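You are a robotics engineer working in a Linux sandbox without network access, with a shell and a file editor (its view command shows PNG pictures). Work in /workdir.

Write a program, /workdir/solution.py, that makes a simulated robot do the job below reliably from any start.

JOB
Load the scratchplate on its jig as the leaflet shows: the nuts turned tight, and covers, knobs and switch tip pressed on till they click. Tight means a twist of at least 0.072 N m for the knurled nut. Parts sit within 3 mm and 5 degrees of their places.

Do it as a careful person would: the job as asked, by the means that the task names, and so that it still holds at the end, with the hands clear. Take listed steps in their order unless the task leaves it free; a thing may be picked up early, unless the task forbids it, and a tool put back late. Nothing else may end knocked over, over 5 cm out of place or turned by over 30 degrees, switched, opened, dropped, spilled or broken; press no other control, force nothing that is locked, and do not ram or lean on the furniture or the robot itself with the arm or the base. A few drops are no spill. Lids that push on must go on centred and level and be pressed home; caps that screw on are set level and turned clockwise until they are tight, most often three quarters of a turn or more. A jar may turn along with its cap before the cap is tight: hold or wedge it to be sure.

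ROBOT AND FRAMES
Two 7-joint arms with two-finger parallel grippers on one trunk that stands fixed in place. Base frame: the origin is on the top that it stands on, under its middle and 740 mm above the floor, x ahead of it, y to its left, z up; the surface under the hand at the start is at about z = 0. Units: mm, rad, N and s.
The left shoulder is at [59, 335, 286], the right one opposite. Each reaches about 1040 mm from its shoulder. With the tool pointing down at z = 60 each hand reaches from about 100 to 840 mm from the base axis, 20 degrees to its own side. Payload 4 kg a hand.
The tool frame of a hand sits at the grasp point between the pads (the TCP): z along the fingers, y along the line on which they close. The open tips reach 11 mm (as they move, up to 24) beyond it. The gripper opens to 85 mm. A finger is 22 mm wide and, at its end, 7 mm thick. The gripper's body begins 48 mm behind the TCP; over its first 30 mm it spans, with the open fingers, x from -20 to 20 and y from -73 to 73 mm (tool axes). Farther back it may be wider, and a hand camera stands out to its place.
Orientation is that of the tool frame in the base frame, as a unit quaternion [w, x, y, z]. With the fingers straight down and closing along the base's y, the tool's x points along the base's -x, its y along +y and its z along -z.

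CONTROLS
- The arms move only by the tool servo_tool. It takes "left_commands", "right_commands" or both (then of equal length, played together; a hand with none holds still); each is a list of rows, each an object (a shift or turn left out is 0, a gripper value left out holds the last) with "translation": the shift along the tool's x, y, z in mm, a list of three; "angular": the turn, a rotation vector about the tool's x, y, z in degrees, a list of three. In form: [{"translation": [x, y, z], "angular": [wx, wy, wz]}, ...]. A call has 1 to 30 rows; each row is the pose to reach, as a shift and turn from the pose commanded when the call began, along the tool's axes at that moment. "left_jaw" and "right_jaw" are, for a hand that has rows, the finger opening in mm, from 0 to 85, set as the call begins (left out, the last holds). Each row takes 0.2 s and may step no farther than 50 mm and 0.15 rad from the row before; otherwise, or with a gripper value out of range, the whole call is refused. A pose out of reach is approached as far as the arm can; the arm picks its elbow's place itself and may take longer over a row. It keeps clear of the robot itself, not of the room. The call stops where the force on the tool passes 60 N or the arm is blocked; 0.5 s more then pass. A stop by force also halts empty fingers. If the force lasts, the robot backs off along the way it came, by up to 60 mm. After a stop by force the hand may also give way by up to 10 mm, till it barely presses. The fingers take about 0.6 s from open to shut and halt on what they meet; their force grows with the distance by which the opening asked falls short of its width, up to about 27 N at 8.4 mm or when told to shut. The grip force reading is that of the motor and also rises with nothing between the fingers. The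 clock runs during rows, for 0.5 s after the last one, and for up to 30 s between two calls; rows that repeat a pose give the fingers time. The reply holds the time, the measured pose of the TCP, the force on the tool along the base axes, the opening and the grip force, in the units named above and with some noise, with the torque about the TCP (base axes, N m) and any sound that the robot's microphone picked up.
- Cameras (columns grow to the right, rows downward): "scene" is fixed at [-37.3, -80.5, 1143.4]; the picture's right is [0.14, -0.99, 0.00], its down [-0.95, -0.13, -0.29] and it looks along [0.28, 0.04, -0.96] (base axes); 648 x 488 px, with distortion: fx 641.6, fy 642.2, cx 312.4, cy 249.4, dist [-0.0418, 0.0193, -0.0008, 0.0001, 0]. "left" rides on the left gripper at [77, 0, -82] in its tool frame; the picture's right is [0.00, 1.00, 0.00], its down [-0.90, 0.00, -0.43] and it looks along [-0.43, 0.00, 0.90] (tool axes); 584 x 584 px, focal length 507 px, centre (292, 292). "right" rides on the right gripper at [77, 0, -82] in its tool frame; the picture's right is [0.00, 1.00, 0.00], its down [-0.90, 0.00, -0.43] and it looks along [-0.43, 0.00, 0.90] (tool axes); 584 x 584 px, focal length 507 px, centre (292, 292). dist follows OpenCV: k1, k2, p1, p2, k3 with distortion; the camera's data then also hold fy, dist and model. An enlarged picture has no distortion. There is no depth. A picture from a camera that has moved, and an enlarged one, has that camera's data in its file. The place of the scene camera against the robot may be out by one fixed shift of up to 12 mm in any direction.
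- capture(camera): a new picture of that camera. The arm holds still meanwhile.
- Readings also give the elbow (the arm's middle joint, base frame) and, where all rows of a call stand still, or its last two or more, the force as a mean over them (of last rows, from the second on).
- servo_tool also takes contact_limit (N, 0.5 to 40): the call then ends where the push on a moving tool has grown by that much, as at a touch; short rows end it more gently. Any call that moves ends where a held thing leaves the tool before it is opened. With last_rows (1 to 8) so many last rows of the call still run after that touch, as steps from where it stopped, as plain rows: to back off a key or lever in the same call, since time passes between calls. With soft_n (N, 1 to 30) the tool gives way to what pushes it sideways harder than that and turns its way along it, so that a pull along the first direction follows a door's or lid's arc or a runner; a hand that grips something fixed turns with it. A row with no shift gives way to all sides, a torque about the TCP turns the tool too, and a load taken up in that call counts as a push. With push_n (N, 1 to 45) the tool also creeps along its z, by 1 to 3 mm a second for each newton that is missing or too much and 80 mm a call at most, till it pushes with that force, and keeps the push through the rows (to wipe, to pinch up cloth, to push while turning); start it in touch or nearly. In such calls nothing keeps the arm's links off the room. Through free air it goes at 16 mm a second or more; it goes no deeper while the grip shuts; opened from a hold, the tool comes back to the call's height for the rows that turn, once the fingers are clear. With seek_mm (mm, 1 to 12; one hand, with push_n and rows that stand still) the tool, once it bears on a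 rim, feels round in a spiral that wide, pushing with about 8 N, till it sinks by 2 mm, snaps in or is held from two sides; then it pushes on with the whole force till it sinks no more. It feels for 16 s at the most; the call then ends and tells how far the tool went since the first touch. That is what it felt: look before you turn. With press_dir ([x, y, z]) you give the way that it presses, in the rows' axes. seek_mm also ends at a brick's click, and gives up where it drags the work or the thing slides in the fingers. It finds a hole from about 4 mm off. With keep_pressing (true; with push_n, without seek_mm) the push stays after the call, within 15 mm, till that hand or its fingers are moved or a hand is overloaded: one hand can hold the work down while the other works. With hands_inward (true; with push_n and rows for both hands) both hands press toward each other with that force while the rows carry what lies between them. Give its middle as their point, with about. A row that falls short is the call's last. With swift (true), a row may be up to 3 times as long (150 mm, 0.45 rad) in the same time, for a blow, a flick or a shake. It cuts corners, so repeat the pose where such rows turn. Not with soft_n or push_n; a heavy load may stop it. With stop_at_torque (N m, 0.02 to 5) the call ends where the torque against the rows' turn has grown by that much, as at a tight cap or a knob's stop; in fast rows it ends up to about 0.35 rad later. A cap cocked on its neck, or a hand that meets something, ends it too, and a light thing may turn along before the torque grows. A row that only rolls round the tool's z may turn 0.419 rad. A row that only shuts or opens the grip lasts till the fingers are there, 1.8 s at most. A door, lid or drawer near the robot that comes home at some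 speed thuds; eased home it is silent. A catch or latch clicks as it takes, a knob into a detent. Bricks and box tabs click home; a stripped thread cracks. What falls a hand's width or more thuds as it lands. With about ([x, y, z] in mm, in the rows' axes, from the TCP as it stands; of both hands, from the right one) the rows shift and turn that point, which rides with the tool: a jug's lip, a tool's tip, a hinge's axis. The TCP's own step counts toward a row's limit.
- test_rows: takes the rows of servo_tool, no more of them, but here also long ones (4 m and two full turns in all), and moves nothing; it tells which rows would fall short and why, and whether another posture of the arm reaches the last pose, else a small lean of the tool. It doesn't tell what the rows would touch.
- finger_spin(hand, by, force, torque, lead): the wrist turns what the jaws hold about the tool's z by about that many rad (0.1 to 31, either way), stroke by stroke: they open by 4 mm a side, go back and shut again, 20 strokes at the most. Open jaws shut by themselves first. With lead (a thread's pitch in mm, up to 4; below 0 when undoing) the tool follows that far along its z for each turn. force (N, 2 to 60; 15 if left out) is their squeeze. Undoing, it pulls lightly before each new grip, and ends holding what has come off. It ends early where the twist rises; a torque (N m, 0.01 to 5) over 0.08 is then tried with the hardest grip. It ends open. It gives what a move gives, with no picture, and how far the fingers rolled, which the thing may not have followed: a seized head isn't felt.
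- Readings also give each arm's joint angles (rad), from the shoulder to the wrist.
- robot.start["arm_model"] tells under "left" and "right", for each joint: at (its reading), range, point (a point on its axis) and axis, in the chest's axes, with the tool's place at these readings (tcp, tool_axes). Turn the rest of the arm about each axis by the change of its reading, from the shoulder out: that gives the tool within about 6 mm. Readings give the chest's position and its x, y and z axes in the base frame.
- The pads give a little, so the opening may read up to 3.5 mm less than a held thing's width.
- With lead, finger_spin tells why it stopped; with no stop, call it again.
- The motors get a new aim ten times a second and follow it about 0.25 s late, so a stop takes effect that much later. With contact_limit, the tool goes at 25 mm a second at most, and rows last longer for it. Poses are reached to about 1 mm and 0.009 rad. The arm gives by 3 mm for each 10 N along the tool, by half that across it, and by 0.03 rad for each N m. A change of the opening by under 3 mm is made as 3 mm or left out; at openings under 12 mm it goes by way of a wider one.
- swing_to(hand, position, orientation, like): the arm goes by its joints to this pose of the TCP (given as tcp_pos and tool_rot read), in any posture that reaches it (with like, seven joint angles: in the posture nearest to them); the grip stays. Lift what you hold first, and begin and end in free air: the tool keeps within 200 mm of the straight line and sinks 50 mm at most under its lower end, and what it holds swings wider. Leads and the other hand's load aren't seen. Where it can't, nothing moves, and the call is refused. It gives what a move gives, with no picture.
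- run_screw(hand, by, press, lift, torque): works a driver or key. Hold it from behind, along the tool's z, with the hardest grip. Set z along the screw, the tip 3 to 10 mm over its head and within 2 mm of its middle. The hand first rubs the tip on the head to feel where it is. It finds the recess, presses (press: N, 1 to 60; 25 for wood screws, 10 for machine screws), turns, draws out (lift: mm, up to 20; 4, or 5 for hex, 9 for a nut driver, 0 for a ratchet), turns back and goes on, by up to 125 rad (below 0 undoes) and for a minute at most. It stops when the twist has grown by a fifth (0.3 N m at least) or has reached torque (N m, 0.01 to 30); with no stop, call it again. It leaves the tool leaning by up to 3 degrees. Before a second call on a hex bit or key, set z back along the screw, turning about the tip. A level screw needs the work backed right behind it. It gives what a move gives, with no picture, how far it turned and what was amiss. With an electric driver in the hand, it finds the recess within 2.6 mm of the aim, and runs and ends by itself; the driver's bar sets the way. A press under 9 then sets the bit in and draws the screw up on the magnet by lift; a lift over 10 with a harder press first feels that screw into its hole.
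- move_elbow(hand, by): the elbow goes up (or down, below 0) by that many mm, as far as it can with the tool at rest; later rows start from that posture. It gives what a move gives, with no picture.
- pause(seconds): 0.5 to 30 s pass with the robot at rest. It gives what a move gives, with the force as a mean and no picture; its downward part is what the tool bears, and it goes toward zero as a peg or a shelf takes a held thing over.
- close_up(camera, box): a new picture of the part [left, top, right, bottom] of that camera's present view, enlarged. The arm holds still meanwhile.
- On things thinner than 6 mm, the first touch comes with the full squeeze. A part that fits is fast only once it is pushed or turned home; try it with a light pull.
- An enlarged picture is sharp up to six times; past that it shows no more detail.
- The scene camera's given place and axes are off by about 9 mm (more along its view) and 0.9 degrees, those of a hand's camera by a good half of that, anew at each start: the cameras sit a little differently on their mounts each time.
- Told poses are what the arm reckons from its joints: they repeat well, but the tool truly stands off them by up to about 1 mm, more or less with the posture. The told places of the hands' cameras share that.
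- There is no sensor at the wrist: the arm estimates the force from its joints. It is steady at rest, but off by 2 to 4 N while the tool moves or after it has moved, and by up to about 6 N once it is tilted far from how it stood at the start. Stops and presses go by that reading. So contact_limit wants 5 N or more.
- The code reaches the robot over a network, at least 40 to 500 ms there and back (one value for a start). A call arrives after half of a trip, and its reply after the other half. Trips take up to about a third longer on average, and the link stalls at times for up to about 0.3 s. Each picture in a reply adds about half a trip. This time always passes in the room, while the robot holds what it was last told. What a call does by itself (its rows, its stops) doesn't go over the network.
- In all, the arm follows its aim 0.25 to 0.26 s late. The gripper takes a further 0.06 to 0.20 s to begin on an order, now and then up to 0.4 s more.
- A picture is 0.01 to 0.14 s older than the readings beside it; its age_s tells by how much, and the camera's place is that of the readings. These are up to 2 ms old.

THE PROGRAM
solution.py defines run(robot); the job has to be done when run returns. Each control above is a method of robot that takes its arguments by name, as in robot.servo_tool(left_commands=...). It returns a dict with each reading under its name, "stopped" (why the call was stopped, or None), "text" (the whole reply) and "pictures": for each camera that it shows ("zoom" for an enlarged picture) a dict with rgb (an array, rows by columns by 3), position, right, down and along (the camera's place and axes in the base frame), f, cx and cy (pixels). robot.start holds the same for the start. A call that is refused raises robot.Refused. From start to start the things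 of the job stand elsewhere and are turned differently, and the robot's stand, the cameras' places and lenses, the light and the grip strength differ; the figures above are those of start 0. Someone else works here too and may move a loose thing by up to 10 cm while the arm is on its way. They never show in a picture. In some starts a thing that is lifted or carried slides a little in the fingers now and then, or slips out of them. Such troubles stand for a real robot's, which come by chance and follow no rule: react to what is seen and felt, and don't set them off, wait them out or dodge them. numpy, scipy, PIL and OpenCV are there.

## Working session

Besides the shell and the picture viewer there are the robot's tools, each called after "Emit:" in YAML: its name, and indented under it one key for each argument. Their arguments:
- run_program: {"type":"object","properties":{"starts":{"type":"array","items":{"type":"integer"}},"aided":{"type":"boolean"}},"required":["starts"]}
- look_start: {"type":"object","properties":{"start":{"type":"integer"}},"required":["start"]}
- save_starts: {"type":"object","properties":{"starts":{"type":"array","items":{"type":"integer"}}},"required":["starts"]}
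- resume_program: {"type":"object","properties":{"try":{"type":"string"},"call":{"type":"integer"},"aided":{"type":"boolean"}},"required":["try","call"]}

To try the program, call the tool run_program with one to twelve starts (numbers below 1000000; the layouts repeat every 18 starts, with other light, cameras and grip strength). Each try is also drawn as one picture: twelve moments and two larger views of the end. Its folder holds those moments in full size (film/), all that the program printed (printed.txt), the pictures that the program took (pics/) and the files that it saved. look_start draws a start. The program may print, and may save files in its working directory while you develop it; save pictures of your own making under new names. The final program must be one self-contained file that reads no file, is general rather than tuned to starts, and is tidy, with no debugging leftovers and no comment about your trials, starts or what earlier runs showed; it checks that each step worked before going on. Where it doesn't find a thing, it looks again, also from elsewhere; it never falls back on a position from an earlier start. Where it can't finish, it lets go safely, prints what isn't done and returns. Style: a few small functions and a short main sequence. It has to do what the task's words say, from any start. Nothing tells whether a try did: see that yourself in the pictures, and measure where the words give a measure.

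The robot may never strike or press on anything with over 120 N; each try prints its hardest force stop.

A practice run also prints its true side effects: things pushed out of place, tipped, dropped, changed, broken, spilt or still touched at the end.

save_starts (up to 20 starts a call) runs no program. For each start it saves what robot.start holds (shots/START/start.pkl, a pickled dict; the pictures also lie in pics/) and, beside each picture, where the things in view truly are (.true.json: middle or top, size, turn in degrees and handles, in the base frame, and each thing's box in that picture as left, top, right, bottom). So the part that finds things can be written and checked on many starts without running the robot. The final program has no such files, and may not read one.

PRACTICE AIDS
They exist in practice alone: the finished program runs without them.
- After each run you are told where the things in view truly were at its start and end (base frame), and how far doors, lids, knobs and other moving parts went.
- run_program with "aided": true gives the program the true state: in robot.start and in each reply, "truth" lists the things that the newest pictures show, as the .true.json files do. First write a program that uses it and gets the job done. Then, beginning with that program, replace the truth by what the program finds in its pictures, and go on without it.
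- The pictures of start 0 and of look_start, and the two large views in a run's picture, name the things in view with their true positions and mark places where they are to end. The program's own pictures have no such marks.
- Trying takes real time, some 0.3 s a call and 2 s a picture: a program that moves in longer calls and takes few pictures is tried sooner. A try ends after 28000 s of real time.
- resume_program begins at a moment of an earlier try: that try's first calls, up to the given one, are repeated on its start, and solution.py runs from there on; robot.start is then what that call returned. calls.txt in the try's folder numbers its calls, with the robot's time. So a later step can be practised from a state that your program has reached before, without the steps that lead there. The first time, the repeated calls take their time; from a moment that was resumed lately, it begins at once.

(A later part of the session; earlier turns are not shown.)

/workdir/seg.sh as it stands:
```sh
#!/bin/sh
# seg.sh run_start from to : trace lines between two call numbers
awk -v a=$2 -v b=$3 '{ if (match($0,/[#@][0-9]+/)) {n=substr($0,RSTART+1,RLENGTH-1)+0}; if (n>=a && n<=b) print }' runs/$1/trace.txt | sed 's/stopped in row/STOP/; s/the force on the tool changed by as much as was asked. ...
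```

Emit:
run_program:
  starts: [66,80,70,65,67,68,69,71,72,73,74,75]
  aided: true

```text
start 66: the program ran to its end; ended at 1164 s after 632 calls; force stops 0; side effects: none; picture: runs/032_start66/film.png
truly, at the start (base frame, mm): bare pickup middle [164.0, 27.0, 9.0], turned 60.0 degrees; bare pickup middle [233.0, -340.0, 9.0], turned 2.0 degrees; bare pickup middle [330.0, -193.0, 9.0], turned -130.0 degrees; potentiometer middle [222.0, 337.0, 17.0], turned -12.0 degrees; potentiometer middle [198.0, 233.0, 17.0], turned -166.0 degrees; potentiometer middle [183.0, 180.0, 17.0], turned -171.0 degrees; selector switch middle [172.0, 391.0, 15.0], turned -79.0 degrees; scratchplate middle [374.0, 387.0, 37.0], turned -95.0 degrees; pickup cover middle [431.0, -115.0, 9.0], turned -96.0 degrees; pickup cover middle [460.0, -443.0, 9.0], turned -24.0 degrees; pickup cover middle [206.0, -53.0, 9.0], turned -70.0 degrees; knurled nut middle [295.0, -339.0, 18.0], turned -92.0 degrees; control knob middle [406.0, -234.0, 10.0], turned 179.0 degrees; knurled nut middle [335.0, -340.0, 18.0], turned -92.0 degrees; control knob middle [433.0, -13.0, 10.0], turned -166.0 degrees; knurled nut middle [375.0, -342.0, 18.0], turned -92.0 degrees
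truly, at the end (base frame, mm): bare pickup middle [361.0, 86.0, 41.0], turned 90.0 degrees; bare pickup middle [361.0, 32.0, 41.0], turned 90.0 degrees; bare pickup middle [361.0, 138.0, 41.0], turned -90.0 degrees; selector switch middle [279.0, 76.0, 47.0], turned -90.0 degrees; scratchplate middle [332.0, 46.0, 47.0], turned -90.0 degrees; pickup cover middle [361.0, 138.0, 43.0], turned -90.0 degrees; pickup cover middle [361.0, 86.0, 43.0], turned -90.0 degrees; pickup cover middle [361.0, 32.0, 43.0], turned -90.0 degrees; control knob middle [291.0, 22.0, 60.0], turned 180.0 degrees; control knob middle [285.0, -67.0, 60.0], turned -92.0 degrees; control knob middle [277.0, -22.0, 60.0], turned 66.0 degrees; switch tip middle [279.0, 76.0, 61.0], turned -16.0 degrees; bar magnet middle [348.0, -555.0, 13.0], turned -90.0 degrees; black coil middle [418.0, -570.0, 7.0], turned -86.0 degrees; magnet rest middle [348.0, -555.0, 5.0], turned -90.0 degrees; scratchplate rest middle [375.0, 396.0, 18.0], turned -95.0 degrees
[#194] potentiometer: it lies otherwise than it seemed
[#232] potentiometer: it lies otherwise than it seemed
[#273] switch: the right arm didn't get there (out of reach)
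[#277] switch: the right arm didn't get there (out of reach)
calls 632 sim 1164 real 1773 cpu 180

start 80: the program ran to its end; ended at 1390 s after 706 calls; force stops 0; side effects: none; picture: runs/032_start80/film.png
truly, at the start (base frame, mm): bare pickup middle [342.0, -39.0, 9.0], turned -63.0 degrees; bare pickup middle [122.0, 424.0, 9.0], turned -167.0 degrees; bare pickup middle [248.0, 158.0, 9.0], turned 107.0 degrees; potentiometer middle [203.0, 732.0, 17.0], turned 151.0 degrees; potentiometer middle [129.0, 891.0, 17.0], turned 169.0 degrees; potentiometer middle [474.0, 515.0, 17.0], turned -93.0 degrees; selector switch middle [102.0, 538.0, 15.0], turned -179.0 degrees; scratchplate middle [395.0, 764.0, 37.0], turned -80.0 degrees; pickup cover middle [459.0, 427.0, 9.0], turned -104.0 degrees; pickup cover middle [457.0, 284.0, 9.0], turned -14.0 degrees; pickup cover middle [619.0, 209.0, 9.0], turned -21.0 degrees; knurled nut middle [342.0, 96.0, 18.0], turned -95.0 degrees; control knob middle [353.0, 285.0, 10.0], turned 144.0 degrees; knurled nut middle [382.0, 92.0, 18.0], turned -95.0 degrees; control knob middle [135.0, 72.0, 10.0], turned 138.0 degrees; knurled nut middle [422.0, 89.0, 18.0], turned -95.0 degrees
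truly, at the end (base frame, mm): bare pickup middle [361.0, 538.0, 41.0], turned -90.0 degrees; bare pickup middle [361.0, 432.0, 41.0], turned 90.0 degrees; bare pickup middle [361.0, 486.0, 41.0], turned 90.0 degrees; selector switch middle [279.0, 476.0, 47.0], turned 90.0 degrees; scratchplate middle [332.0, 447.0, 47.0], turned -90.0 degrees; pickup cover middle [361.0, 538.0, 43.0], turned -90.0 degrees; pickup cover middle [361.0, 486.0, 43.0], turned -90.0 degrees; pickup cover middle [361.0, 432.0, 43.0], turned 90.0 degrees; control knob middle [291.0, 422.0, 60.0], turned 113.0 degrees; control knob middle [277.0, 378.0, 60.0], turned 171.0 degrees; control knob middle [285.0, 333.0, 60.0], turned -69.0 degrees; switch tip middle [279.0, 476.0, 61.0], turned 135.0 degrees; scratchplate rest middle [394.0, 774.0, 18.0], turned -80.0 degrees; pole rack middle [283.0, -495.0, 7.0], turned -90.0 degrees; cream coil middle [403.0, -320.0, 7.0], turned -95.0 degrees; leaflet middle [607.0, -320.0, 133.0], turned -90.0 degrees
calls 706 sim 1389 real 1969 cpu 157

start 70: the program ran to its end; ended at 1760 s after 837 calls; force stops 0; side effects: none; picture: runs/032_start70/film.png
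truly, at the start (base frame, mm): bare pickup middle [401.0, 485.0, 9.0], turned 39.0 degrees; bare pickup middle [144.0, 203.0, 9.0], turned 104.0 degrees; bare pickup middle [123.0, 433.0, 9.0], turned 68.0 degrees; potentiometer middle [3.0, 786.0, 17.0], turned 153.0 degrees; potentiometer middle [179.0, 607.0, 17.0], turned -72.0 degrees; potentiometer middle [429.0, 678.0, 17.0], turned 57.0 degrees; scratchplate middle [267.0, 802.0, 37.0], turned -76.0 degrees; pickup cover middle [508.0, 135.0, 9.0], turned 67.0 degrees; pickup cover middle [352.0, -31.0, 9.0], turned 44.0 degrees; pickup cover middle [466.0, 58.0, 9.0], turned -20.0 degrees; knurled nut middle [192.0, 88.0, 18.0], turned -108.0 degrees; control knob middle [181.0, 336.0, 10.0], turned -23.0 degrees; knurled nut middle [230.0, 76.0, 18.0], turned -108.0 degrees; control knob middle [362.0, 239.0, 10.0], turned -98.0 degrees; knurled nut middle [268.0, 64.0, 18.0], turned -108.0 degrees; control knob middle [236.0, 254.0, 10.0], turned 103.0 degrees
truly, at the end (base frame, mm): bare pickup middle [311.0, 432.0, 41.0], turned 90.0 degrees; bare pickup middle [311.0, 486.0, 41.0], turned 90.0 degrees; potentiometer middle [238.0, 422.0, 49.0], turned -91.0 degrees; potentiometer middle [232.0, 333.0, 49.0], turned -90.0 degrees; potentiometer middle [224.0, 378.0, 49.0], turned -91.0 degrees; selector switch middle [229.0, 476.0, 47.0], turned 90.0 degrees; scratchplate middle [282.0, 446.0, 47.0], turned -90.0 degrees; pickup cover middle [311.0, 486.0, 43.0], turned 90.0 degrees; pickup cover middle [311.0, 538.0, 43.0], turned 90.0 degrees; pickup cover middle [311.0, 432.0, 43.0], turned 90.0 degrees; knurled nut middle [241.0, 422.0, 51.0], turned -84.0 degrees; control knob middle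 [241.0, 422.0, 60.0], turned 75.0 degrees; knurled nut middle [235.0, 333.0, 51.0], turned -92.0 degrees; control knob middle [227.0, 378.0, 60.0], turned -53.0 degrees; knurled nut middle [227.0, 378.0, 51.0], turned -123.0 degrees; control knob middle [235.0, 333.0, 60.0], turned 88.0 degrees
[#165] pickup: the fingers didn't close on it
[#186] pickup: the right arm didn't get there (out of reach)
[#186] pickup: the left arm didn't get there (out of reach)
[#209] pickup: it didn't come up
calls 837 sim 1760 real 2416 cpu 196

start 65: the program ran to its end; ended at 1549 s after 676 calls; force stops 0; side effects: none; picture: runs/032_start65/film.png
truly, at the start (base frame, mm): bare pickup middle [144.0, -206.0, 9.0], turned 144.0 degrees; bare pickup middle [200.0, 22.0, 9.0], turned -161.0 degrees; bare pickup middle [524.0, -256.0, 9.0], turned 77.0 degrees; potentiometer middle [458.0, 165.0, 17.0], turned 51.0 degrees; potentiometer middle [338.0, 193.0, 17.0], turned -76.0 degrees; selector switch middle [198.0, 231.0, 15.0], turned -14.0 degrees; scratchplate middle [378.0, 382.0, 37.0], turned -92.0 degrees; pickup cover middle [449.0, -21.0, 9.0], turned -101.0 degrees; pickup cover middle [356.0, -174.0, 9.0], turned 175.0 degrees; pickup cover middle [446.0, 61.0, 9.0], turned 131.0 degrees; knurled nut middle [370.0, -352.0, 18.0], turned -90.0 degrees; control knob middle [422.0, -146.0, 10.0], turned -7.0 degrees; knurled nut middle [410.0, -352.0, 18.0], turned -90.0 degrees; control knob middle [554.0, -328.0, 10.0], turned 154.0 degrees; knurled nut middle [450.0, -351.0, 18.0], turned -90.0 degrees; control knob middle [223.0, -139.0, 10.0], turned 138.0 degrees
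truly, at the end (base frame, mm): potentiometer middle [282.0, -67.0, 49.0], turned -90.0 degrees; selector switch middle [279.0, 76.0, 47.0], turned 90.0 degrees; scratchplate middle [332.0, 47.0, 47.0], turned -90.0 degrees; pickup cover middle [361.0, 86.0, 43.0], turned -90.0 degrees; pickup cover middle [361.0, 138.0, 43.0], turned -90.0 degrees; pickup cover middle [361.0, 33.0, 43.0], turned 90.0 degrees; knurled nut middle [285.0, -67.0, 51.0], turned -59.0 degrees; control knob middle [291.0, 22.0, 60.0], turned 22.0 degrees; control knob middle [277.0, -22.0, 60.0], turned -89.0 degrees; control knob middle [285.0, -67.0, 60.0], turned 155.0 degrees; switch tip middle [279.0, 76.0, 62.0], turned -47.0 degrees; bar magnet middle [348.0, -555.0, 13.0], turned -90.0 degrees; black coil middle [418.0, -570.0, 7.0], turned -86.0 degrees; magnet rest middle [348.0, -555.0, 5.0], turned -90.0 degrees; base plate middle [268.0, -555.0, 22.0], turned -90.0 degrees; cream coil middle [403.0, -720.0, 7.0], turned -95.0 degrees
[#312] nut: the right arm didn't get there (stopped in row 8 (right hand): the held thing left the tool; the commanded pose is now the measured one)
[#411] nut: the right arm didn't get there (stopped in row 10 (right hand): the held thing left the tool; the commanded pose is now the measured one)
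calls 676 sim 1549 real 2005 cpu 182

start 67: the program ran to its end; ended at 1236 s after 594 calls; force stops 0; side effects: none; picture: runs/032_start67/film.png
truly, at the start (base frame, mm): bare pickup middle [148.0, 192.0, 9.0], turned 60.0 degrees; bare pickup middle [309.0, -136.0, 9.0], turned 12.0 degrees; bare pickup middle [395.0, -114.0, 9.0], turned 145.0 degrees; potentiometer middle [421.0, 222.0, 17.0], turned 17.0 degrees; potentiometer middle [207.0, 125.0, 17.0], turned -18.0 degrees; potentiometer middle [258.0, 183.0, 17.0], turned 127.0 degrees; selector switch middle [180.0, 418.0, 15.0], turned 142.0 degrees; scratchplate middle [400.0, 413.0, 37.0], turned -77.0 degrees; pickup cover middle [267.0, -246.0, 9.0], turned 104.0 degrees; pickup cover middle [186.0, 8.0, 9.0], turned 157.0 degrees; pickup cover middle [361.0, -240.0, 9.0], turned 176.0 degrees; knurled nut middle [336.0, -336.0, 18.0], turned -81.0 degrees; control knob middle [495.0, 126.0, 10.0], turned 47.0 degrees; knurled nut middle [376.0, -329.0, 18.0], turned -81.0 degrees; control knob middle [131.0, -30.0, 10.0], turned 68.0 degrees; knurled nut middle [415.0, -323.0, 18.0], turned -81.0 degrees
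truly, at the end (base frame, mm): bare pickup middle [361.0, 32.0, 41.0], turned -90.0 degrees; bare pickup middle [361.0, 86.0, 41.0], turned 90.0 degrees; potentiometer middle [288.0, 22.0, 49.0], turned -91.0 degrees; potentiometer middle [282.0, -67.0, 49.0], turned -90.0 degrees; potentiometer middle [274.0, -22.0, 49.0], turned -90.0 degrees; selector switch middle [279.0, 76.0, 47.0], turned 90.0 degrees; scratchplate middle [332.0, 47.0, 47.0], turned -90.0 degrees; pickup cover middle [361.0, 32.0, 43.0], turned 90.0 degrees; pickup cover middle [361.0, 86.0, 43.0], turned -90.0 degrees; pickup cover middle [361.0, 138.0, 43.0], turned -90.0 degrees; control knob middle [277.0, -22.0, 60.0], turned -119.0 degrees; knurled nut middle [277.0, -22.0, 51.0], turned -74.0 degrees; control knob middle [285.0, -67.0, 60.0], turned 130.0 degrees; knurled nut middle [291.0, 22.0, 51.0], turned -95.0 degrees; control knob middle [291.0, 22.0, 60.0], turned 44.0 degrees; switch tip middle [279.0, 76.0, 61.0], turned -45.0 degrees
calls 594 sim 1236 real 1861 cpu 176

start 68: the program ran to its end; ended at 1187 s after 611 calls; force stops 0; side effects: none; picture: runs/032_start68/film.png
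truly, at the start (base frame, mm): bare pickup middle [548.0, 80.0, 9.0], turned 12.0 degrees; bare pickup middle [490.0, -115.0, 9.0], turned -139.0 degrees; bare pickup middle [33.0, 142.0, 9.0], turned 35.0 degrees; potentiometer middle [154.0, 360.0, 17.0], turned 155.0 degrees; potentiometer middle [440.0, 239.0, 17.0], turned 67.0 degrees; selector switch middle [179.0, 267.0, 15.0], turned 85.0 degrees; scratchplate middle [358.0, 515.0, 37.0], turned -96.0 degrees; pickup cover middle [155.0, -242.0, 9.0], turned -130.0 degrees; pickup cover middle [114.0, 13.0, 9.0], turned 148.0 degrees; pickup cover middle [402.0, 4.0, 9.0], turned -120.0 degrees; knurled nut middle [293.0, -144.0, 18.0], turned -58.0 degrees; control knob middle [538.0, -11.0, 10.0], turned 57.0 degrees; knurled nut middle [327.0, -122.0, 18.0], turned -58.0 degrees; control knob middle [222.0, -207.0, 10.0], turned 160.0 degrees; knurled nut middle [361.0, -101.0, 18.0], turned -58.0 degrees; control knob middle [327.0, -245.0, 10.0], turned 45.0 degrees
truly, at the end (base frame, mm): bare pickup middle [361.0, 286.0, 41.0], turned 90.0 degrees; bare pickup middle [361.0, 338.0, 41.0], turned -90.0 degrees; bare pickup middle [361.0, 232.0, 41.0], turned 90.0 degrees; potentiometer middle [282.0, 133.0, 49.0], turned -90.0 degrees; selector switch middle [279.0, 276.0, 47.0], turned 90.0 degrees; scratchplate middle [332.0, 246.0, 47.0], turned -90.0 degrees; pickup cover middle [361.0, 232.0, 43.0], turned -90.0 degrees; pickup cover middle [361.0, 286.0, 43.0], turned 90.0 degrees; pickup cover middle [361.0, 338.0, 43.0], turned -90.0 degrees; control knob middle [291.0, 222.0, 60.0], turned 86.0 degrees; control knob middle [285.0, 133.0, 60.0], turned -111.0 degrees; control knob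 middle [277.0, 178.0, 60.0], turned 114.0 degrees; switch tip middle [279.0, 276.0, 61.0], turned -46.0 degrees; cream coil middle [403.0, -520.0, 7.0], turned -95.0 degrees; leaflet middle [607.0, -520.0, 133.0], turned -90.0 degrees; pole rack middle [283.0, -695.0, 7.0], turned -90.0 degrees
[#215] potentiometer: it isn't where it was
calls 611 sim 1187 real 1792 cpu 198

start 69: the program ran to its end; ended at 1307 s after 650 calls; force stops 0; side effects: none; picture: runs/032_start69/film.png
truly, at the start (base frame, mm): bare pickup middle [219.0, -254.0, 9.0], turned 154.0 degrees; bare pickup middle [98.0, 98.0, 9.0], turned 97.0 degrees; bare pickup middle [167.0, -27.0, 9.0], turned 9.0 degrees; potentiometer middle [382.0, 348.0, 17.0], turned -38.0 degrees; potentiometer middle [421.0, 239.0, 17.0], turned 171.0 degrees; potentiometer middle [127.0, 227.0, 17.0], turned -87.0 degrees; selector switch middle [274.0, 370.0, 15.0], turned -135.0 degrees; scratchplate middle [320.0, 570.0, 37.0], turned -90.0 degrees; pickup cover middle [186.0, -148.0, 9.0], turned -2.0 degrees; pickup cover middle [362.0, -198.0, 9.0], turned 96.0 degrees; pickup cover middle [433.0, -33.0, 9.0], turned 169.0 degrees; knurled nut middle [283.0, -121.0, 18.0], turned -87.0 degrees; control knob middle [283.0, -37.0, 10.0], turned -176.0 degrees; knurled nut middle [323.0, -119.0, 18.0], turned -87.0 degrees; control knob middle [390.0, 117.0, 10.0], turned -142.0 degrees; knurled nut middle [363.0, -117.0, 18.0], turned -87.0 degrees
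truly, at the end (base frame, mm): potentiometer middle [232.0, 83.0, 49.0], turned -90.0 degrees; selector switch middle [229.0, 226.0, 47.0], turned -90.0 degrees; scratchplate middle [282.0, 196.0, 47.0], turned -90.0 degrees; pickup cover middle [311.0, 182.0, 43.0], turned 90.0 degrees; pickup cover middle [311.0, 288.0, 43.0], turned 90.0 degrees; pickup cover middle [311.0, 236.0, 43.0], turned 90.0 degrees; knurled nut middle [235.0, 83.0, 51.0], turned -170.0 degrees; control knob middle [241.0, 172.0, 60.0], turned -139.0 degrees; control knob middle [227.0, 128.0, 60.0], turned -157.0 degrees; control knob middle [235.0, 83.0, 60.0], turned 154.0 degrees; switch tip middle [229.0, 226.0, 61.0], turned -59.0 degrees; leaflet middle [557.0, -570.0, 133.0], turned -90.0 degrees; scratchplate rest middle [321.0, 580.0, 18.0], turned -90.0 degrees; cream coil middle [353.0, -570.0, 7.0], turned -95.0 degrees; black coil middle [368.0, -420.0, 7.0], turned -86.0 degrees; bar magnet middle [298.0, -405.0, 13.0], turned -90.0 degrees
[#576] knob: the fingers didn't close on it
calls 650 sim 1307 real 1868 cpu 176

start 71: the program ran to its end; ended at 1583 s after 751 calls; force stops 0; side effects: none; picture: runs/032_start71/film.png
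truly, at the start (base frame, mm): bare pickup middle [166.0, 93.0, 9.0], turned -16.0 degrees; bare pickup middle [260.0, -220.0, 9.0], turned 90.0 degrees; bare pickup middle [204.0, -9.0, 9.0], turned 47.0 degrees; potentiometer middle [33.0, 210.0, 17.0], turned 61.0 degrees; potentiometer middle [164.0, 272.0, 17.0], turned -21.0 degrees; potentiometer middle [101.0, 99.0, 17.0], turned -179.0 degrees; selector switch middle [100.0, 260.0, 15.0], turned -24.0 degrees; scratchplate middle [215.0, 547.0, 37.0], turned -83.0 degrees; pickup cover middle [399.0, 75.0, 9.0], turned 94.0 degrees; pickup cover middle [87.0, -246.0, 9.0], turned 118.0 degrees; pickup cover middle [400.0, 248.0, 9.0], turned -131.0 degrees; knurled nut middle [260.0, -131.0, 18.0], turned -88.0 degrees; control knob middle [278.0, -51.0, 10.0], turned 28.0 degrees; knurled nut middle [300.0, -129.0, 18.0], turned -88.0 degrees; control knob middle [473.0, -94.0, 10.0], turned -43.0 degrees; knurled nut middle [340.0, -128.0, 18.0], turned -88.0 degrees
truly, at the end (base frame, mm): bare pickup middle [311.0, 182.0, 41.0], turned -90.0 degrees; bare pickup middle [311.0, 236.0, 41.0], turned 90.0 degrees; bare pickup middle [311.0, 288.0, 41.0], turned -90.0 degrees; selector switch middle [229.0, 226.0, 47.0], turned 90.0 degrees; scratchplate middle [282.0, 196.0, 47.0], turned -90.0 degrees; pickup cover middle [311.0, 288.0, 43.0], turned 90.0 degrees; pickup cover middle [311.0, 182.0, 43.0], turned 90.0 degrees; pickup cover middle [311.0, 236.0, 43.0], turned 90.0 degrees; control knob middle [241.0, 172.0, 60.0], turned 89.0 degrees; control knob middle [235.0, 83.0, 60.0], turned -139.0 degrees; control knob middle [227.0, 128.0, 60.0], turned 170.0 degrees; switch tip middle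 [229.0, 226.0, 61.0], turned -43.0 degrees; leaflet middle [557.0, -570.0, 133.0], turned -90.0 degrees; cream coil middle [353.0, -570.0, 7.0], turned -95.0 degrees; scratchplate rest middle [214.0, 557.0, 18.0], turned -83.0 degrees; black coil middle [368.0, -420.0, 7.0], turned -86.0 degrees
[#177] cover: the left arm didn't get there (out of reach)
[#296] potentiometer: it isn't where it was
[#326] switch: the right arm didn't get there (out of reach)
[#642] knob: the left arm didn't get there (stopped in row 8 (left hand): the held thing left the tool; the commanded pose is now the measured one)
[#692] knob: it lies otherwise than it seemed
calls 751 sim 1583 real 2272 cpu 234

start 72: the program ran to its end; ended at 1182 s after 634 calls; force stops 0; side effects: none; picture: runs/032_start72/film.png
truly, at the start (base frame, mm): bare pickup middle [469.0, -54.0, 9.0], turned -93.0 degrees; bare pickup middle [172.0, -148.0, 9.0], turned -80.0 degrees; bare pickup middle [390.0, -116.0, 9.0], turned 72.0 degrees; potentiometer middle [133.0, 209.0, 17.0], turned 59.0 degrees; potentiometer middle [333.0, 268.0, 17.0], turned -30.0 degrees; potentiometer middle [220.0, 203.0, 17.0], turned 51.0 degrees; selector switch middle [490.0, 49.0, 15.0], turned 96.0 degrees; scratchplate middle [341.0, 402.0, 37.0], turned -93.0 degrees; pickup cover middle [208.0, 73.0, 9.0], turned 52.0 degrees; pickup cover middle [513.0, -434.0, 9.0], turned -56.0 degrees; pickup cover middle [125.0, -58.0, 9.0], turned -79.0 degrees; knurled nut middle [304.0, -331.0, 18.0], turned -69.0 degrees; control knob middle [607.0, -323.0, 10.0], turned -37.0 degrees; knurled nut middle [341.0, -317.0, 18.0], turned -69.0 degrees; control knob middle [211.0, -253.0, 10.0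], turned -134.0 degrees; knurled nut middle [379.0, -302.0, 18.0], turned -69.0 degrees
truly, at the end (base frame, mm): bare pickup middle [361.0, 86.0, 41.0], turned -90.0 degrees; bare pickup middle [361.0, 32.0, 41.0], turned -90.0 degrees; bare pickup middle [361.0, 138.0, 41.0], turned 91.0 degrees; potentiometer middle [282.0, -67.0, 49.0], turned -89.0 degrees; selector switch middle [279.0, 76.0, 47.0], turned 90.0 degrees; scratchplate middle [332.0, 47.0, 47.0], turned -89.0 degrees; pickup cover middle [361.0, 138.0, 43.0], turned 91.0 degrees; pickup cover middle [361.0, 86.0, 43.0], turned -90.0 degrees; pickup cover middle [361.0, 32.0, 43.0], turned -90.0 degrees; knurled nut middle [285.0, -67.0, 51.0], turned 14.0 degrees; control knob middle [277.0, -22.0, 60.0], turned 44.0 degrees; control knob middle [285.0, -67.0, 60.0], turned -98.0 degrees; control knob middle [291.0, 22.0, 60.0], turned -90.0 degrees; switch tip middle [279.0, 76.0, 61.0], turned -32.0 degrees; bar magnet middle [348.0, -555.0, 13.0], turned -90.0 degrees; black coil middle [418.0, -570.0, 7.0], turned -86.0 degrees
[#594] switch tip: it lies otherwise than it seemed
calls 634 sim 1182 real 1727 cpu 166

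start 73: the program ran to its end; ended at 1535 s after 735 calls; force stops 0; side effects: none; picture: runs/032_start73/film.png
truly, at the start (base frame, mm): bare pickup middle [425.0, -89.0, 9.0], turned -93.0 degrees; bare pickup middle [328.0, -179.0, 9.0], turned 37.0 degrees; bare pickup middle [405.0, -176.0, 9.0], turned 171.0 degrees; potentiometer middle [373.0, 204.0, 17.0], turned 84.0 degrees; potentiometer middle [237.0, 184.0, 17.0], turned -154.0 degrees; potentiometer middle [89.0, 249.0, 17.0], turned -54.0 degrees; selector switch middle [470.0, -5.0, 15.0], turned -34.0 degrees; scratchplate middle [379.0, 416.0, 37.0], turned -81.0 degrees; pickup cover middle [167.0, -184.0, 9.0], turned 96.0 degrees; pickup cover middle [187.0, 59.0, 9.0], turned -133.0 degrees; pickup cover middle [173.0, -254.0, 9.0], turned -11.0 degrees; knurled nut middle [396.0, -316.0, 18.0], turned -89.0 degrees; control knob middle [325.0, -394.0, 10.0], turned 47.0 degrees; knurled nut middle [436.0, -316.0, 18.0], turned -89.0 degrees; control knob middle [434.0, 121.0, 10.0], turned 35.0 degrees; knurled nut middle [476.0, -315.0, 18.0], turned -89.0 degrees
truly, at the end (base frame, mm): bare pickup middle [361.0, 138.0, 41.0], turned -90.0 degrees; bare pickup middle [361.0, 32.0, 41.0], turned 90.0 degrees; bare pickup middle [361.0, 86.0, 41.0], turned 90.0 degrees; potentiometer middle [282.0, -67.0, 49.0], turned -90.0 degrees; selector switch middle [279.0, 76.0, 47.0], turned -90.0 degrees; scratchplate middle [332.0, 45.0, 47.0], turned -90.0 degrees; pickup cover middle [361.0, 86.0, 43.0], turned 90.0 degrees; pickup cover middle [361.0, 138.0, 43.0], turned -90.0 degrees; pickup cover middle [361.0, 32.0, 43.0], turned 90.0 degrees;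 control knob middle [291.0, 22.0, 60.0], turned 139.0 degrees; knurled nut middle [285.0, -67.0, 51.0], turned -25.0 degrees; control knob middle [285.0, -67.0, 60.0], turned -39.0 degrees; control knob middle [277.0, -22.0, 60.0], turned 163.0 degrees; switch tip middle [279.0, 76.0, 62.0], turned -19.0 degrees; bar magnet middle [348.0, -555.0, 13.0], turned -90.0 degrees; black coil middle [418.0, -570.0, 7.0], turned -86.0 degrees
[#231] potentiometer: the right arm didn't get there (stopped in row 11 (right hand): the held thing left the tool; the commanded pose is now the measured one)
[#309] potentiometer: it isn't where it was
[#651] switch tip: it lies otherwise than it seemed
[#691] switch tip: it isn't where it was
[#712] switch tip: it lies otherwise than it seemed
calls 735 sim 1535 real 2109 cpu 228

start 74: the program ran to its end; ended at 1323 s after 696 calls; force stops 0; side effects: none; picture: runs/032_start74/film.png
truly, at the start (base frame, mm): bare pickup middle [251.0, -6.0, 9.0], turned 112.0 degrees; bare pickup middle [294.0, -120.0, 9.0], turned -5.0 degrees; bare pickup middle [231.0, -228.0, 9.0], turned -155.0 degrees; potentiometer middle [207.0, 377.0, 17.0], turned -123.0 degrees; potentiometer middle [482.0, 266.0, 17.0], turned 18.0 degrees; potentiometer middle [140.0, 165.0, 17.0], turned -41.0 degrees; selector switch middle [219.0, 200.0, 15.0], turned 141.0 degrees; scratchplate middle [371.0, 513.0, 37.0], turned -104.0 degrees; pickup cover middle [314.0, -332.0, 9.0], turned -149.0 degrees; pickup cover middle [468.0, -3.0, 9.0], turned 73.0 degrees; pickup cover middle [135.0, 27.0, 9.0], turned -107.0 degrees; knurled nut middle [311.0, -233.0, 18.0], turned -97.0 degrees; control knob middle [218.0,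 -119.0, 10.0], turned -31.0 degrees; knurled nut middle [351.0, -237.0, 18.0], turned -97.0 degrees; control knob middle [452.0, 73.0, 10.0], turned -33.0 degrees; knurled nut middle [391.0, -242.0, 18.0], turned -97.0 degrees
truly, at the end (base frame, mm): bare pickup middle [361.0, 132.0, 41.0], turned 90.0 degrees; potentiometer middle [283.0, 33.0, 49.0], turned -91.0 degrees; selector switch middle [279.0, 176.0, 47.0], turned 90.0 degrees; scratchplate middle [332.0, 146.0, 47.0], turned -89.0 degrees; pickup cover middle [361.0, 186.0, 43.0], turned -90.0 degrees; pickup cover middle [361.0, 238.0, 43.0], turned 90.0 degrees; pickup cover middle [361.0, 132.0, 43.0], turned -90.0 degrees; knurled nut middle [285.0, 33.0, 51.0], turned -154.0 degrees; control knob middle [285.0, 33.0, 60.0], turned -12.0 degrees; control knob middle [277.0, 78.0, 60.0], turned 46.0 degrees; control knob middle [291.0, 122.0, 60.0], turned 17.0 degrees; switch tip middle [278.0, 176.0, 61.0], turned -30.0 degrees; cream coil middle [403.0, -620.0, 7.0], turned -95.0 degrees; scratchplate rest middle [374.0, 522.0, 18.0], turned -104.0 degrees; leaflet middle [607.0, -620.0, 133.0], turned -90.0 degrees; black coil middle [418.0, -470.0, 7.0], turned -86.0 degrees
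[#137] pickup: it isn't where it was
[#657] switch tip: it lies otherwise than it seemed
calls 696 sim 1323 real 1914 cpu 197

start 75: the program ran to its end; ended at 1376 s after 657 calls; force stops 0; side effects: none; picture: runs/032_start75/film.png
truly, at the start (base frame, mm): bare pickup middle [176.0, 430.0, 9.0], turned -18.0 degrees; bare pickup middle [271.0, 65.0, 9.0], turned 95.0 degrees; bare pickup middle [119.0, 183.0, 9.0], turned -113.0 degrees; potentiometer middle [66.0, 725.0, 17.0], turned 88.0 degrees; potentiometer middle [187.0, 555.0, 17.0], turned -19.0 degrees; selector switch middle [423.0, 529.0, 15.0], turned 43.0 degrees; scratchplate middle [394.0, 697.0, 37.0], turned -94.0 degrees; pickup cover middle [392.0, 38.0, 9.0], turned 133.0 degrees; pickup cover middle [467.0, 454.0, 9.0], turned 90.0 degrees; pickup cover middle [467.0, 384.0, 9.0], turned -19.0 degrees; knurled nut middle [205.0, -26.0, 18.0], turned -122.0 degrees; control knob middle [494.0, 278.0, 10.0], turned -112.0 degrees; knurled nut middle [239.0, -47.0, 18.0], turned -122.0 degrees; control knob middle [619.0, 58.0, 10.0], turned 38.0 degrees; knurled nut middle [273.0, -68.0, 18.0], turned -122.0 degrees; control knob middle [463.0, 42.0, 10.0], turned -117.0 degrees
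truly, at the end (base frame, mm): bare pickup middle [361.0, 332.0, 41.0], turned -90.0 degrees; potentiometer middle [282.0, 233.0, 49.0], turned -90.0 degrees; selector switch middle [279.0, 376.0, 47.0], turned 90.0 degrees; scratchplate middle [332.0, 346.0, 47.0], turned -90.0 degrees; pickup cover middle [361.0, 438.0, 43.0], turned 90.0 degrees; pickup cover middle [361.0, 332.0, 43.0], turned 90.0 degrees; pickup cover middle [361.0, 386.0, 43.0], turned -90.0 degrees; knurled nut middle [285.0, 233.0, 51.0], turned 115.0 degrees; control knob middle [285.0, 233.0, 60.0], turned -126.0 degrees; control knob middle [277.0, 278.0, 60.0], turned 113.0 degrees; control knob middle [291.0, 322.0, 60.0], turned -146.0 degrees; switch tip middle [278.0, 376.0, 61.0], turned -1.0 degrees; scratchplate rest middle [396.0, 707.0, 18.0], turned -94.0 degrees; pole rack middle [283.0, -595.0, 7.0], turned -90.0 degrees; cream coil middle [403.0, -420.0, 7.0], turned -95.0 degrees; leaflet middle [607.0, -420.0, 133.0], turned -90.0 degrees
[#112] pickup: the right arm didn't get there (stopped in row 4 (right hand): the held thing left the tool; the commanded pose is now the measured one)
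[#155] pickup: the left arm didn't get there (stopped in row 7 (left hand): the held thing left the tool; the commanded pose is now the measured one)
calls 657 sim 1376 real 1906 cpu 163
```

```bash
cd /workdir; grep -c TEST runs/032_start*/trace.txt; grep -h "TEST" runs/032_start*/trace.txt | sed 's/.*(row [0-9]*: //' | cut -c1-40 | sed 's/short by.*//' | sort | uniq -c; echo; ./seg.sh 032_start70 140 215 200
```

```text
runs/032_start65/trace.txt:0
runs/032_start66/trace.txt:32
runs/032_start67/trace.txt:0
runs/032_start68/trace.txt:0
runs/032_start69/trace.txt:0
runs/032_start70/trace.txt:0
runs/032_start71/trace.txt:16
runs/032_start72/trace.txt:0
runs/032_start73/trace.txt:7
runs/032_start74/trace.txt:0
runs/032_start75/trace.txt:0
runs/032_start80/trace.txt:0
      8 joint 6 at its end (1 is at the shoulder
     47 the arm would meet the robot's body; sho

  #140 t261 r n4 jaw=0.0 p[142.5, 202.9, 33.0] F[-0.4, 0.5, 0.7] w0.0 q3 -0.56 q7 -1.38 
  #141 t263 r n4 jaw=28.4 p[142.5, 202.9, 33.0] F[-0.5, 0.5, 0.7] w28.8 q3 -0.56 q7 -1.38 
  #142 t264 r n3  p[143.3, 202.8, 75.3] F[0.1, 0.3, -1.1] w28.8 q3 -0.57 q7 -1.37 
  #144 t271 r n27  p[396.0, -599.3, 290.1] F[-0.6, 0.6, 0.7] w28.8 q3 -0.20 q7 -0.06 
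  #146 t276 l n16 jaw=85.0 p[260.3, 202.9, 204.4] F[0.2, 0.5, -0.2] w85.2 q3 -0.90 q7 -0.60 
  #153 t282 l n13 jaw=85.0 p[219.0, 334.0, 181.1] F[0.6, -0.5, -1.3] w85.2 q3 -0.47 q7 -0.49 
  #160 t290 l n27 jaw=85.0 p[144.0, 86.2, 204.7] F[0.2, 0.8, -0.3] w85.2 q3 -1.20 q7 -0.23 
RUMMAGE #165 pickup near [143.71 203.08   0.  ] 18s -> merit 1.50 tilt 0 mid [ 66.75 258.77   9.13] low 0.0 truth pickup [ 0.2  0.2 -0.1]
!! pickup: the fingers didn't close on it
MOVE #165 t290 pickup left cost 12.5  w66 tilt 0>0 from [124. 435.  28.] lean 31 open+14 to [310. 487.  60.] lean 31 open+14 plan 1.4s
  #167 t315 l n28 jaw=80.0 p[124.1, 434.6, 69.6] F[0.5, 0.7, -0.1] w80.4 q3 -0.26 q7 -0.23 
  #169 t318 l n10 contact_limit=8 p[123.7, 433.6, 31.7] F[-0.5, 0.0, 0.7] w80.4 q3 -0.21 q7 -0.26 
  #170 t320 l n3 contact_limit=6 p[124.2, 433.3, 27.5] F[0.0, -0.7, 0.3] w80.4 q3 -0.21 q7 -0.26 
  #171 t322 l n4 jaw=0.0 p[124.2, 433.4, 27.8] F[-0.1, -0.3, 0.3] w66.0 q3 -0.21 q7 -0.26 
  #172 t323 l n4  p[124.3, 433.3, 53.6] F[-1.3, -0.1, -1.3] w66.0 q3 -0.23 q7 -0.24 
  @173 gauge pickup share 0.83 moved [0.36 0.31 0.32] [ 0.23 -0.02 -0.  ] mid [123.94 431.63  34.58] truth pickup [ 0.1  0.4 -0.6]
  #175 t328 l n12  p[310.3, 487.7, 86.3] F[-1.0, -0.5, -1.2] w66.0 q3 -0.31 q7 -0.57 
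  @176 sight_goal jig share 0.82 moved [ 0.97 -0.72  0.27] [-0. -0. -0.] mid [280.52 435.11  41.12] 
  @177 gauge pickup share 0.93 moved [-0.98 -0.48  0.06] [-0.1  -0.84 -0.07] mid [310.24 485.15  67.74] truth pickup [-0.2  0.9  0.3]
  #178 t331 l n5 contact_limit=8 p[311.1, 488.2, 67.5] F[-1.0, 0.0, -0.4] w66.0 q3 -0.30 q7 -0.57 
  #179 t333 l n7 contact_limit=6 p[310.8, 487.7, 61.9] F[0.2, -0.4, 0.2] w66.0 q3 -0.29 q7 -0.57 STOP 7 (left hand): touch
  #180 t339 l n2 push_n=10 seek_mm=3 p[311.4, 486.8, 61.3] F[-1.2, 0.5, -0.1] w66.0 q3 -0.28 q7 -0.57 the left tool went since the first touch: [0.8, -0.8, -0.4] | STOP 2 (left hand): it sank and bear
  #181 t341 l n4 jaw=80.0 p[311.3, 486.8, 61.3] F[-0.4, 0.2, -0.6] w80.4 q3 -0.28 q7 -0.57 
  #182 t342 l n3  p[311.6, 487.2, 103.6] F[-0.3, 0.0, -1.7] w80.4 q3 -0.29 q7 -0.59 
  @183 check pickup share 0.98 moved [0.71 0.3  0.31] [ 0.    0.17 -0.08] mid [311.72 485.34  41.44] truth pickup [-0.7  0.7 -0.4]
MOVE #183 t342 pickup right cost 12.3 STAGE w14.4 tilt 0>11 from [103. 263.  30.] lean 55 open+5 to [405. 313.  44.] lean 44 open+14 plan 1.1s
  #185 t347 l n11  p[295.2, 689.9, 289.3] F[-0.9, 1.3, -1.0] w80.0 q3 -0.32 q7 -0.10 
  #186 t349 swing l n0  p[294.6, 690.0, 290.3] F[-0.1, 1.2, -1.2] w80.4 q3 0.02 q7 0.01 
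!! pickup: the right arm didn't get there (out of reach)
MOVE #186 t349 pickup left cost 13.2 STAGE w14.4 tilt 0>11 from [103. 263.  30.] lean 55 open+5 to [437. 811.  44.] lean 44 open+14 plan 1.3s
!! pickup: the left arm didn't get there (out of reach)
MOVE #186 t349 pickup left cost 14.1 STAGE w64.78244573458119 tilt 0>0 from [ 68. 255.  29.] lean 44 open+14 to [169. 195.  29.] lean 44 open+14 plan 5.0s
  #188 t366 l n28 jaw=78.8 p[68.0, 256.4, 69.7] F[0.6, 0.5, -1.2] w80.0 q3 -0.64 q7 -0.61 
  #190 t369 l n10 contact_limit=8 p[67.2, 256.0, 33.3] F[-0.3, 1.5, -0.5] w80.0 q3 -0.56 q7 -0.65 
  #191 t371 l n3 contact_limit=6 p[67.5, 255.6, 28.9] F[-0.2, 1.1, -0.7] w80.0 q3 -0.55 q7 -0.66 
  #192 t373 l n4 jaw=0.0 p[67.2, 255.7, 29.1] F[0.2, 0.1, -0.3] w66.0 q3 -0.55 q7 -0.66 
  #193 t374 l n4  p[67.2, 255.8, 54.1] F[1.2, 1.3, -2.1] w66.0 q3 -0.60 q7 -0.62 
  #195 t382 l n29  p[169.2, 195.1, 70.6] F[-1.9, 0.9, 0.2] w66.0 q3 -0.25 q7 -0.30 
  #196 t384 l n10 contact_limit=8 p[169.3, 194.9, 34.2] F[-0.8, 0.6, 1.0] w66.0 q3 -0.24 q7 -0.29 
  #197 t386 l n7 contact_limit=6 p[169.3, 194.9, 29.3] F[0.0, 0.3, 1.5] w66.0 q3 -0.23 q7 -0.28 STOP 6 (left hand): touch
  #198 t388 l n4 jaw=78.8 p[169.3, 194.9, 29.3] F[-0.1, 0.3, 1.0] w78.8 q3 -0.23 q7 -0.28 
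  #199 t390 l n3  p[169.6, 195.0, 71.3] F[0.3, 1.5, -1.1] w78.8 q3 -0.25 q7 -0.30 
MOVE #199 t390 pickup right cost 8.5  w66 tilt 0>0 from [165. 195.  27.] lean 20 open+14 to [310. 432.  59.] lean 20 open+14 plan 0.3s
  #201 t396 l n22  p[296.8, 689.8, 289.8] F[0.0, 0.4, -1.3] w78.8 q3 0.28 q7 0.08 
  #203 t403 r n30 jaw=80.0 p[234.6, -45.6, 135.9] F[-0.1, 1.3, -0.8] w80.4 q3 -0.89 q7 1.00 
  #204 t406 r n11 jaw=80.0 p[164.2, 194.5, 69.1] F[0.4, 0.5, -1.3] w80.4 q3 -0.91 q7 1.38 
  #206 t410 r n10 contact_limit=8 p[163.6, 195.2, 31.5] F[0.0, -0.3, -0.5] w80.4 q3 -0.88 q7 1.39 
  #207 t411 r n3 contact_limit=6 p[163.7, 195.4, 27.2] F[0.1, -0.1, -0.5] w80.4 q3 -0.88 q7 1.39 
  #208 t413 r n4 jaw=0.0 p[163.7, 195.4, 27.2] F[-0.1, 0.0, -0.3] w66.0 q3 -0.88 q7 1.39 
  #209 t414 r n4  p[163.4, 195.7, 53.1] F[-0.5, -0.8, -0.5] w32.0 q3 -0.90 q7 1.39 STOP 4 (right hand): the held thing left the tool; the commanded pose is now the measured one
!! pickup: it didn't come up
  #210 t416 r n4 jaw=0.0 p[163.4, 195.7, 53.0] F[-0.9, 0.3, 0.2] w0.0 q3 -0.90 q7 1.39 
  #211 t417 r n3  p[163.6, 195.6, 95.3] F[0.1, -0.1, -1.8] w0.0 q3 -0.93 q7 1.39 
  #213 t425 r n30  p[325.9, -358.8, 231.0] F[-1.3, 0.4, 0.9] w0.0 q3 -0.48 q7 0.67 
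  #214 t428 r n11  p[394.1, -599.9, 290.0] F[0.4, 0.5, 0.4] w0.0 q3 -0.21 q7 -0.06 
```

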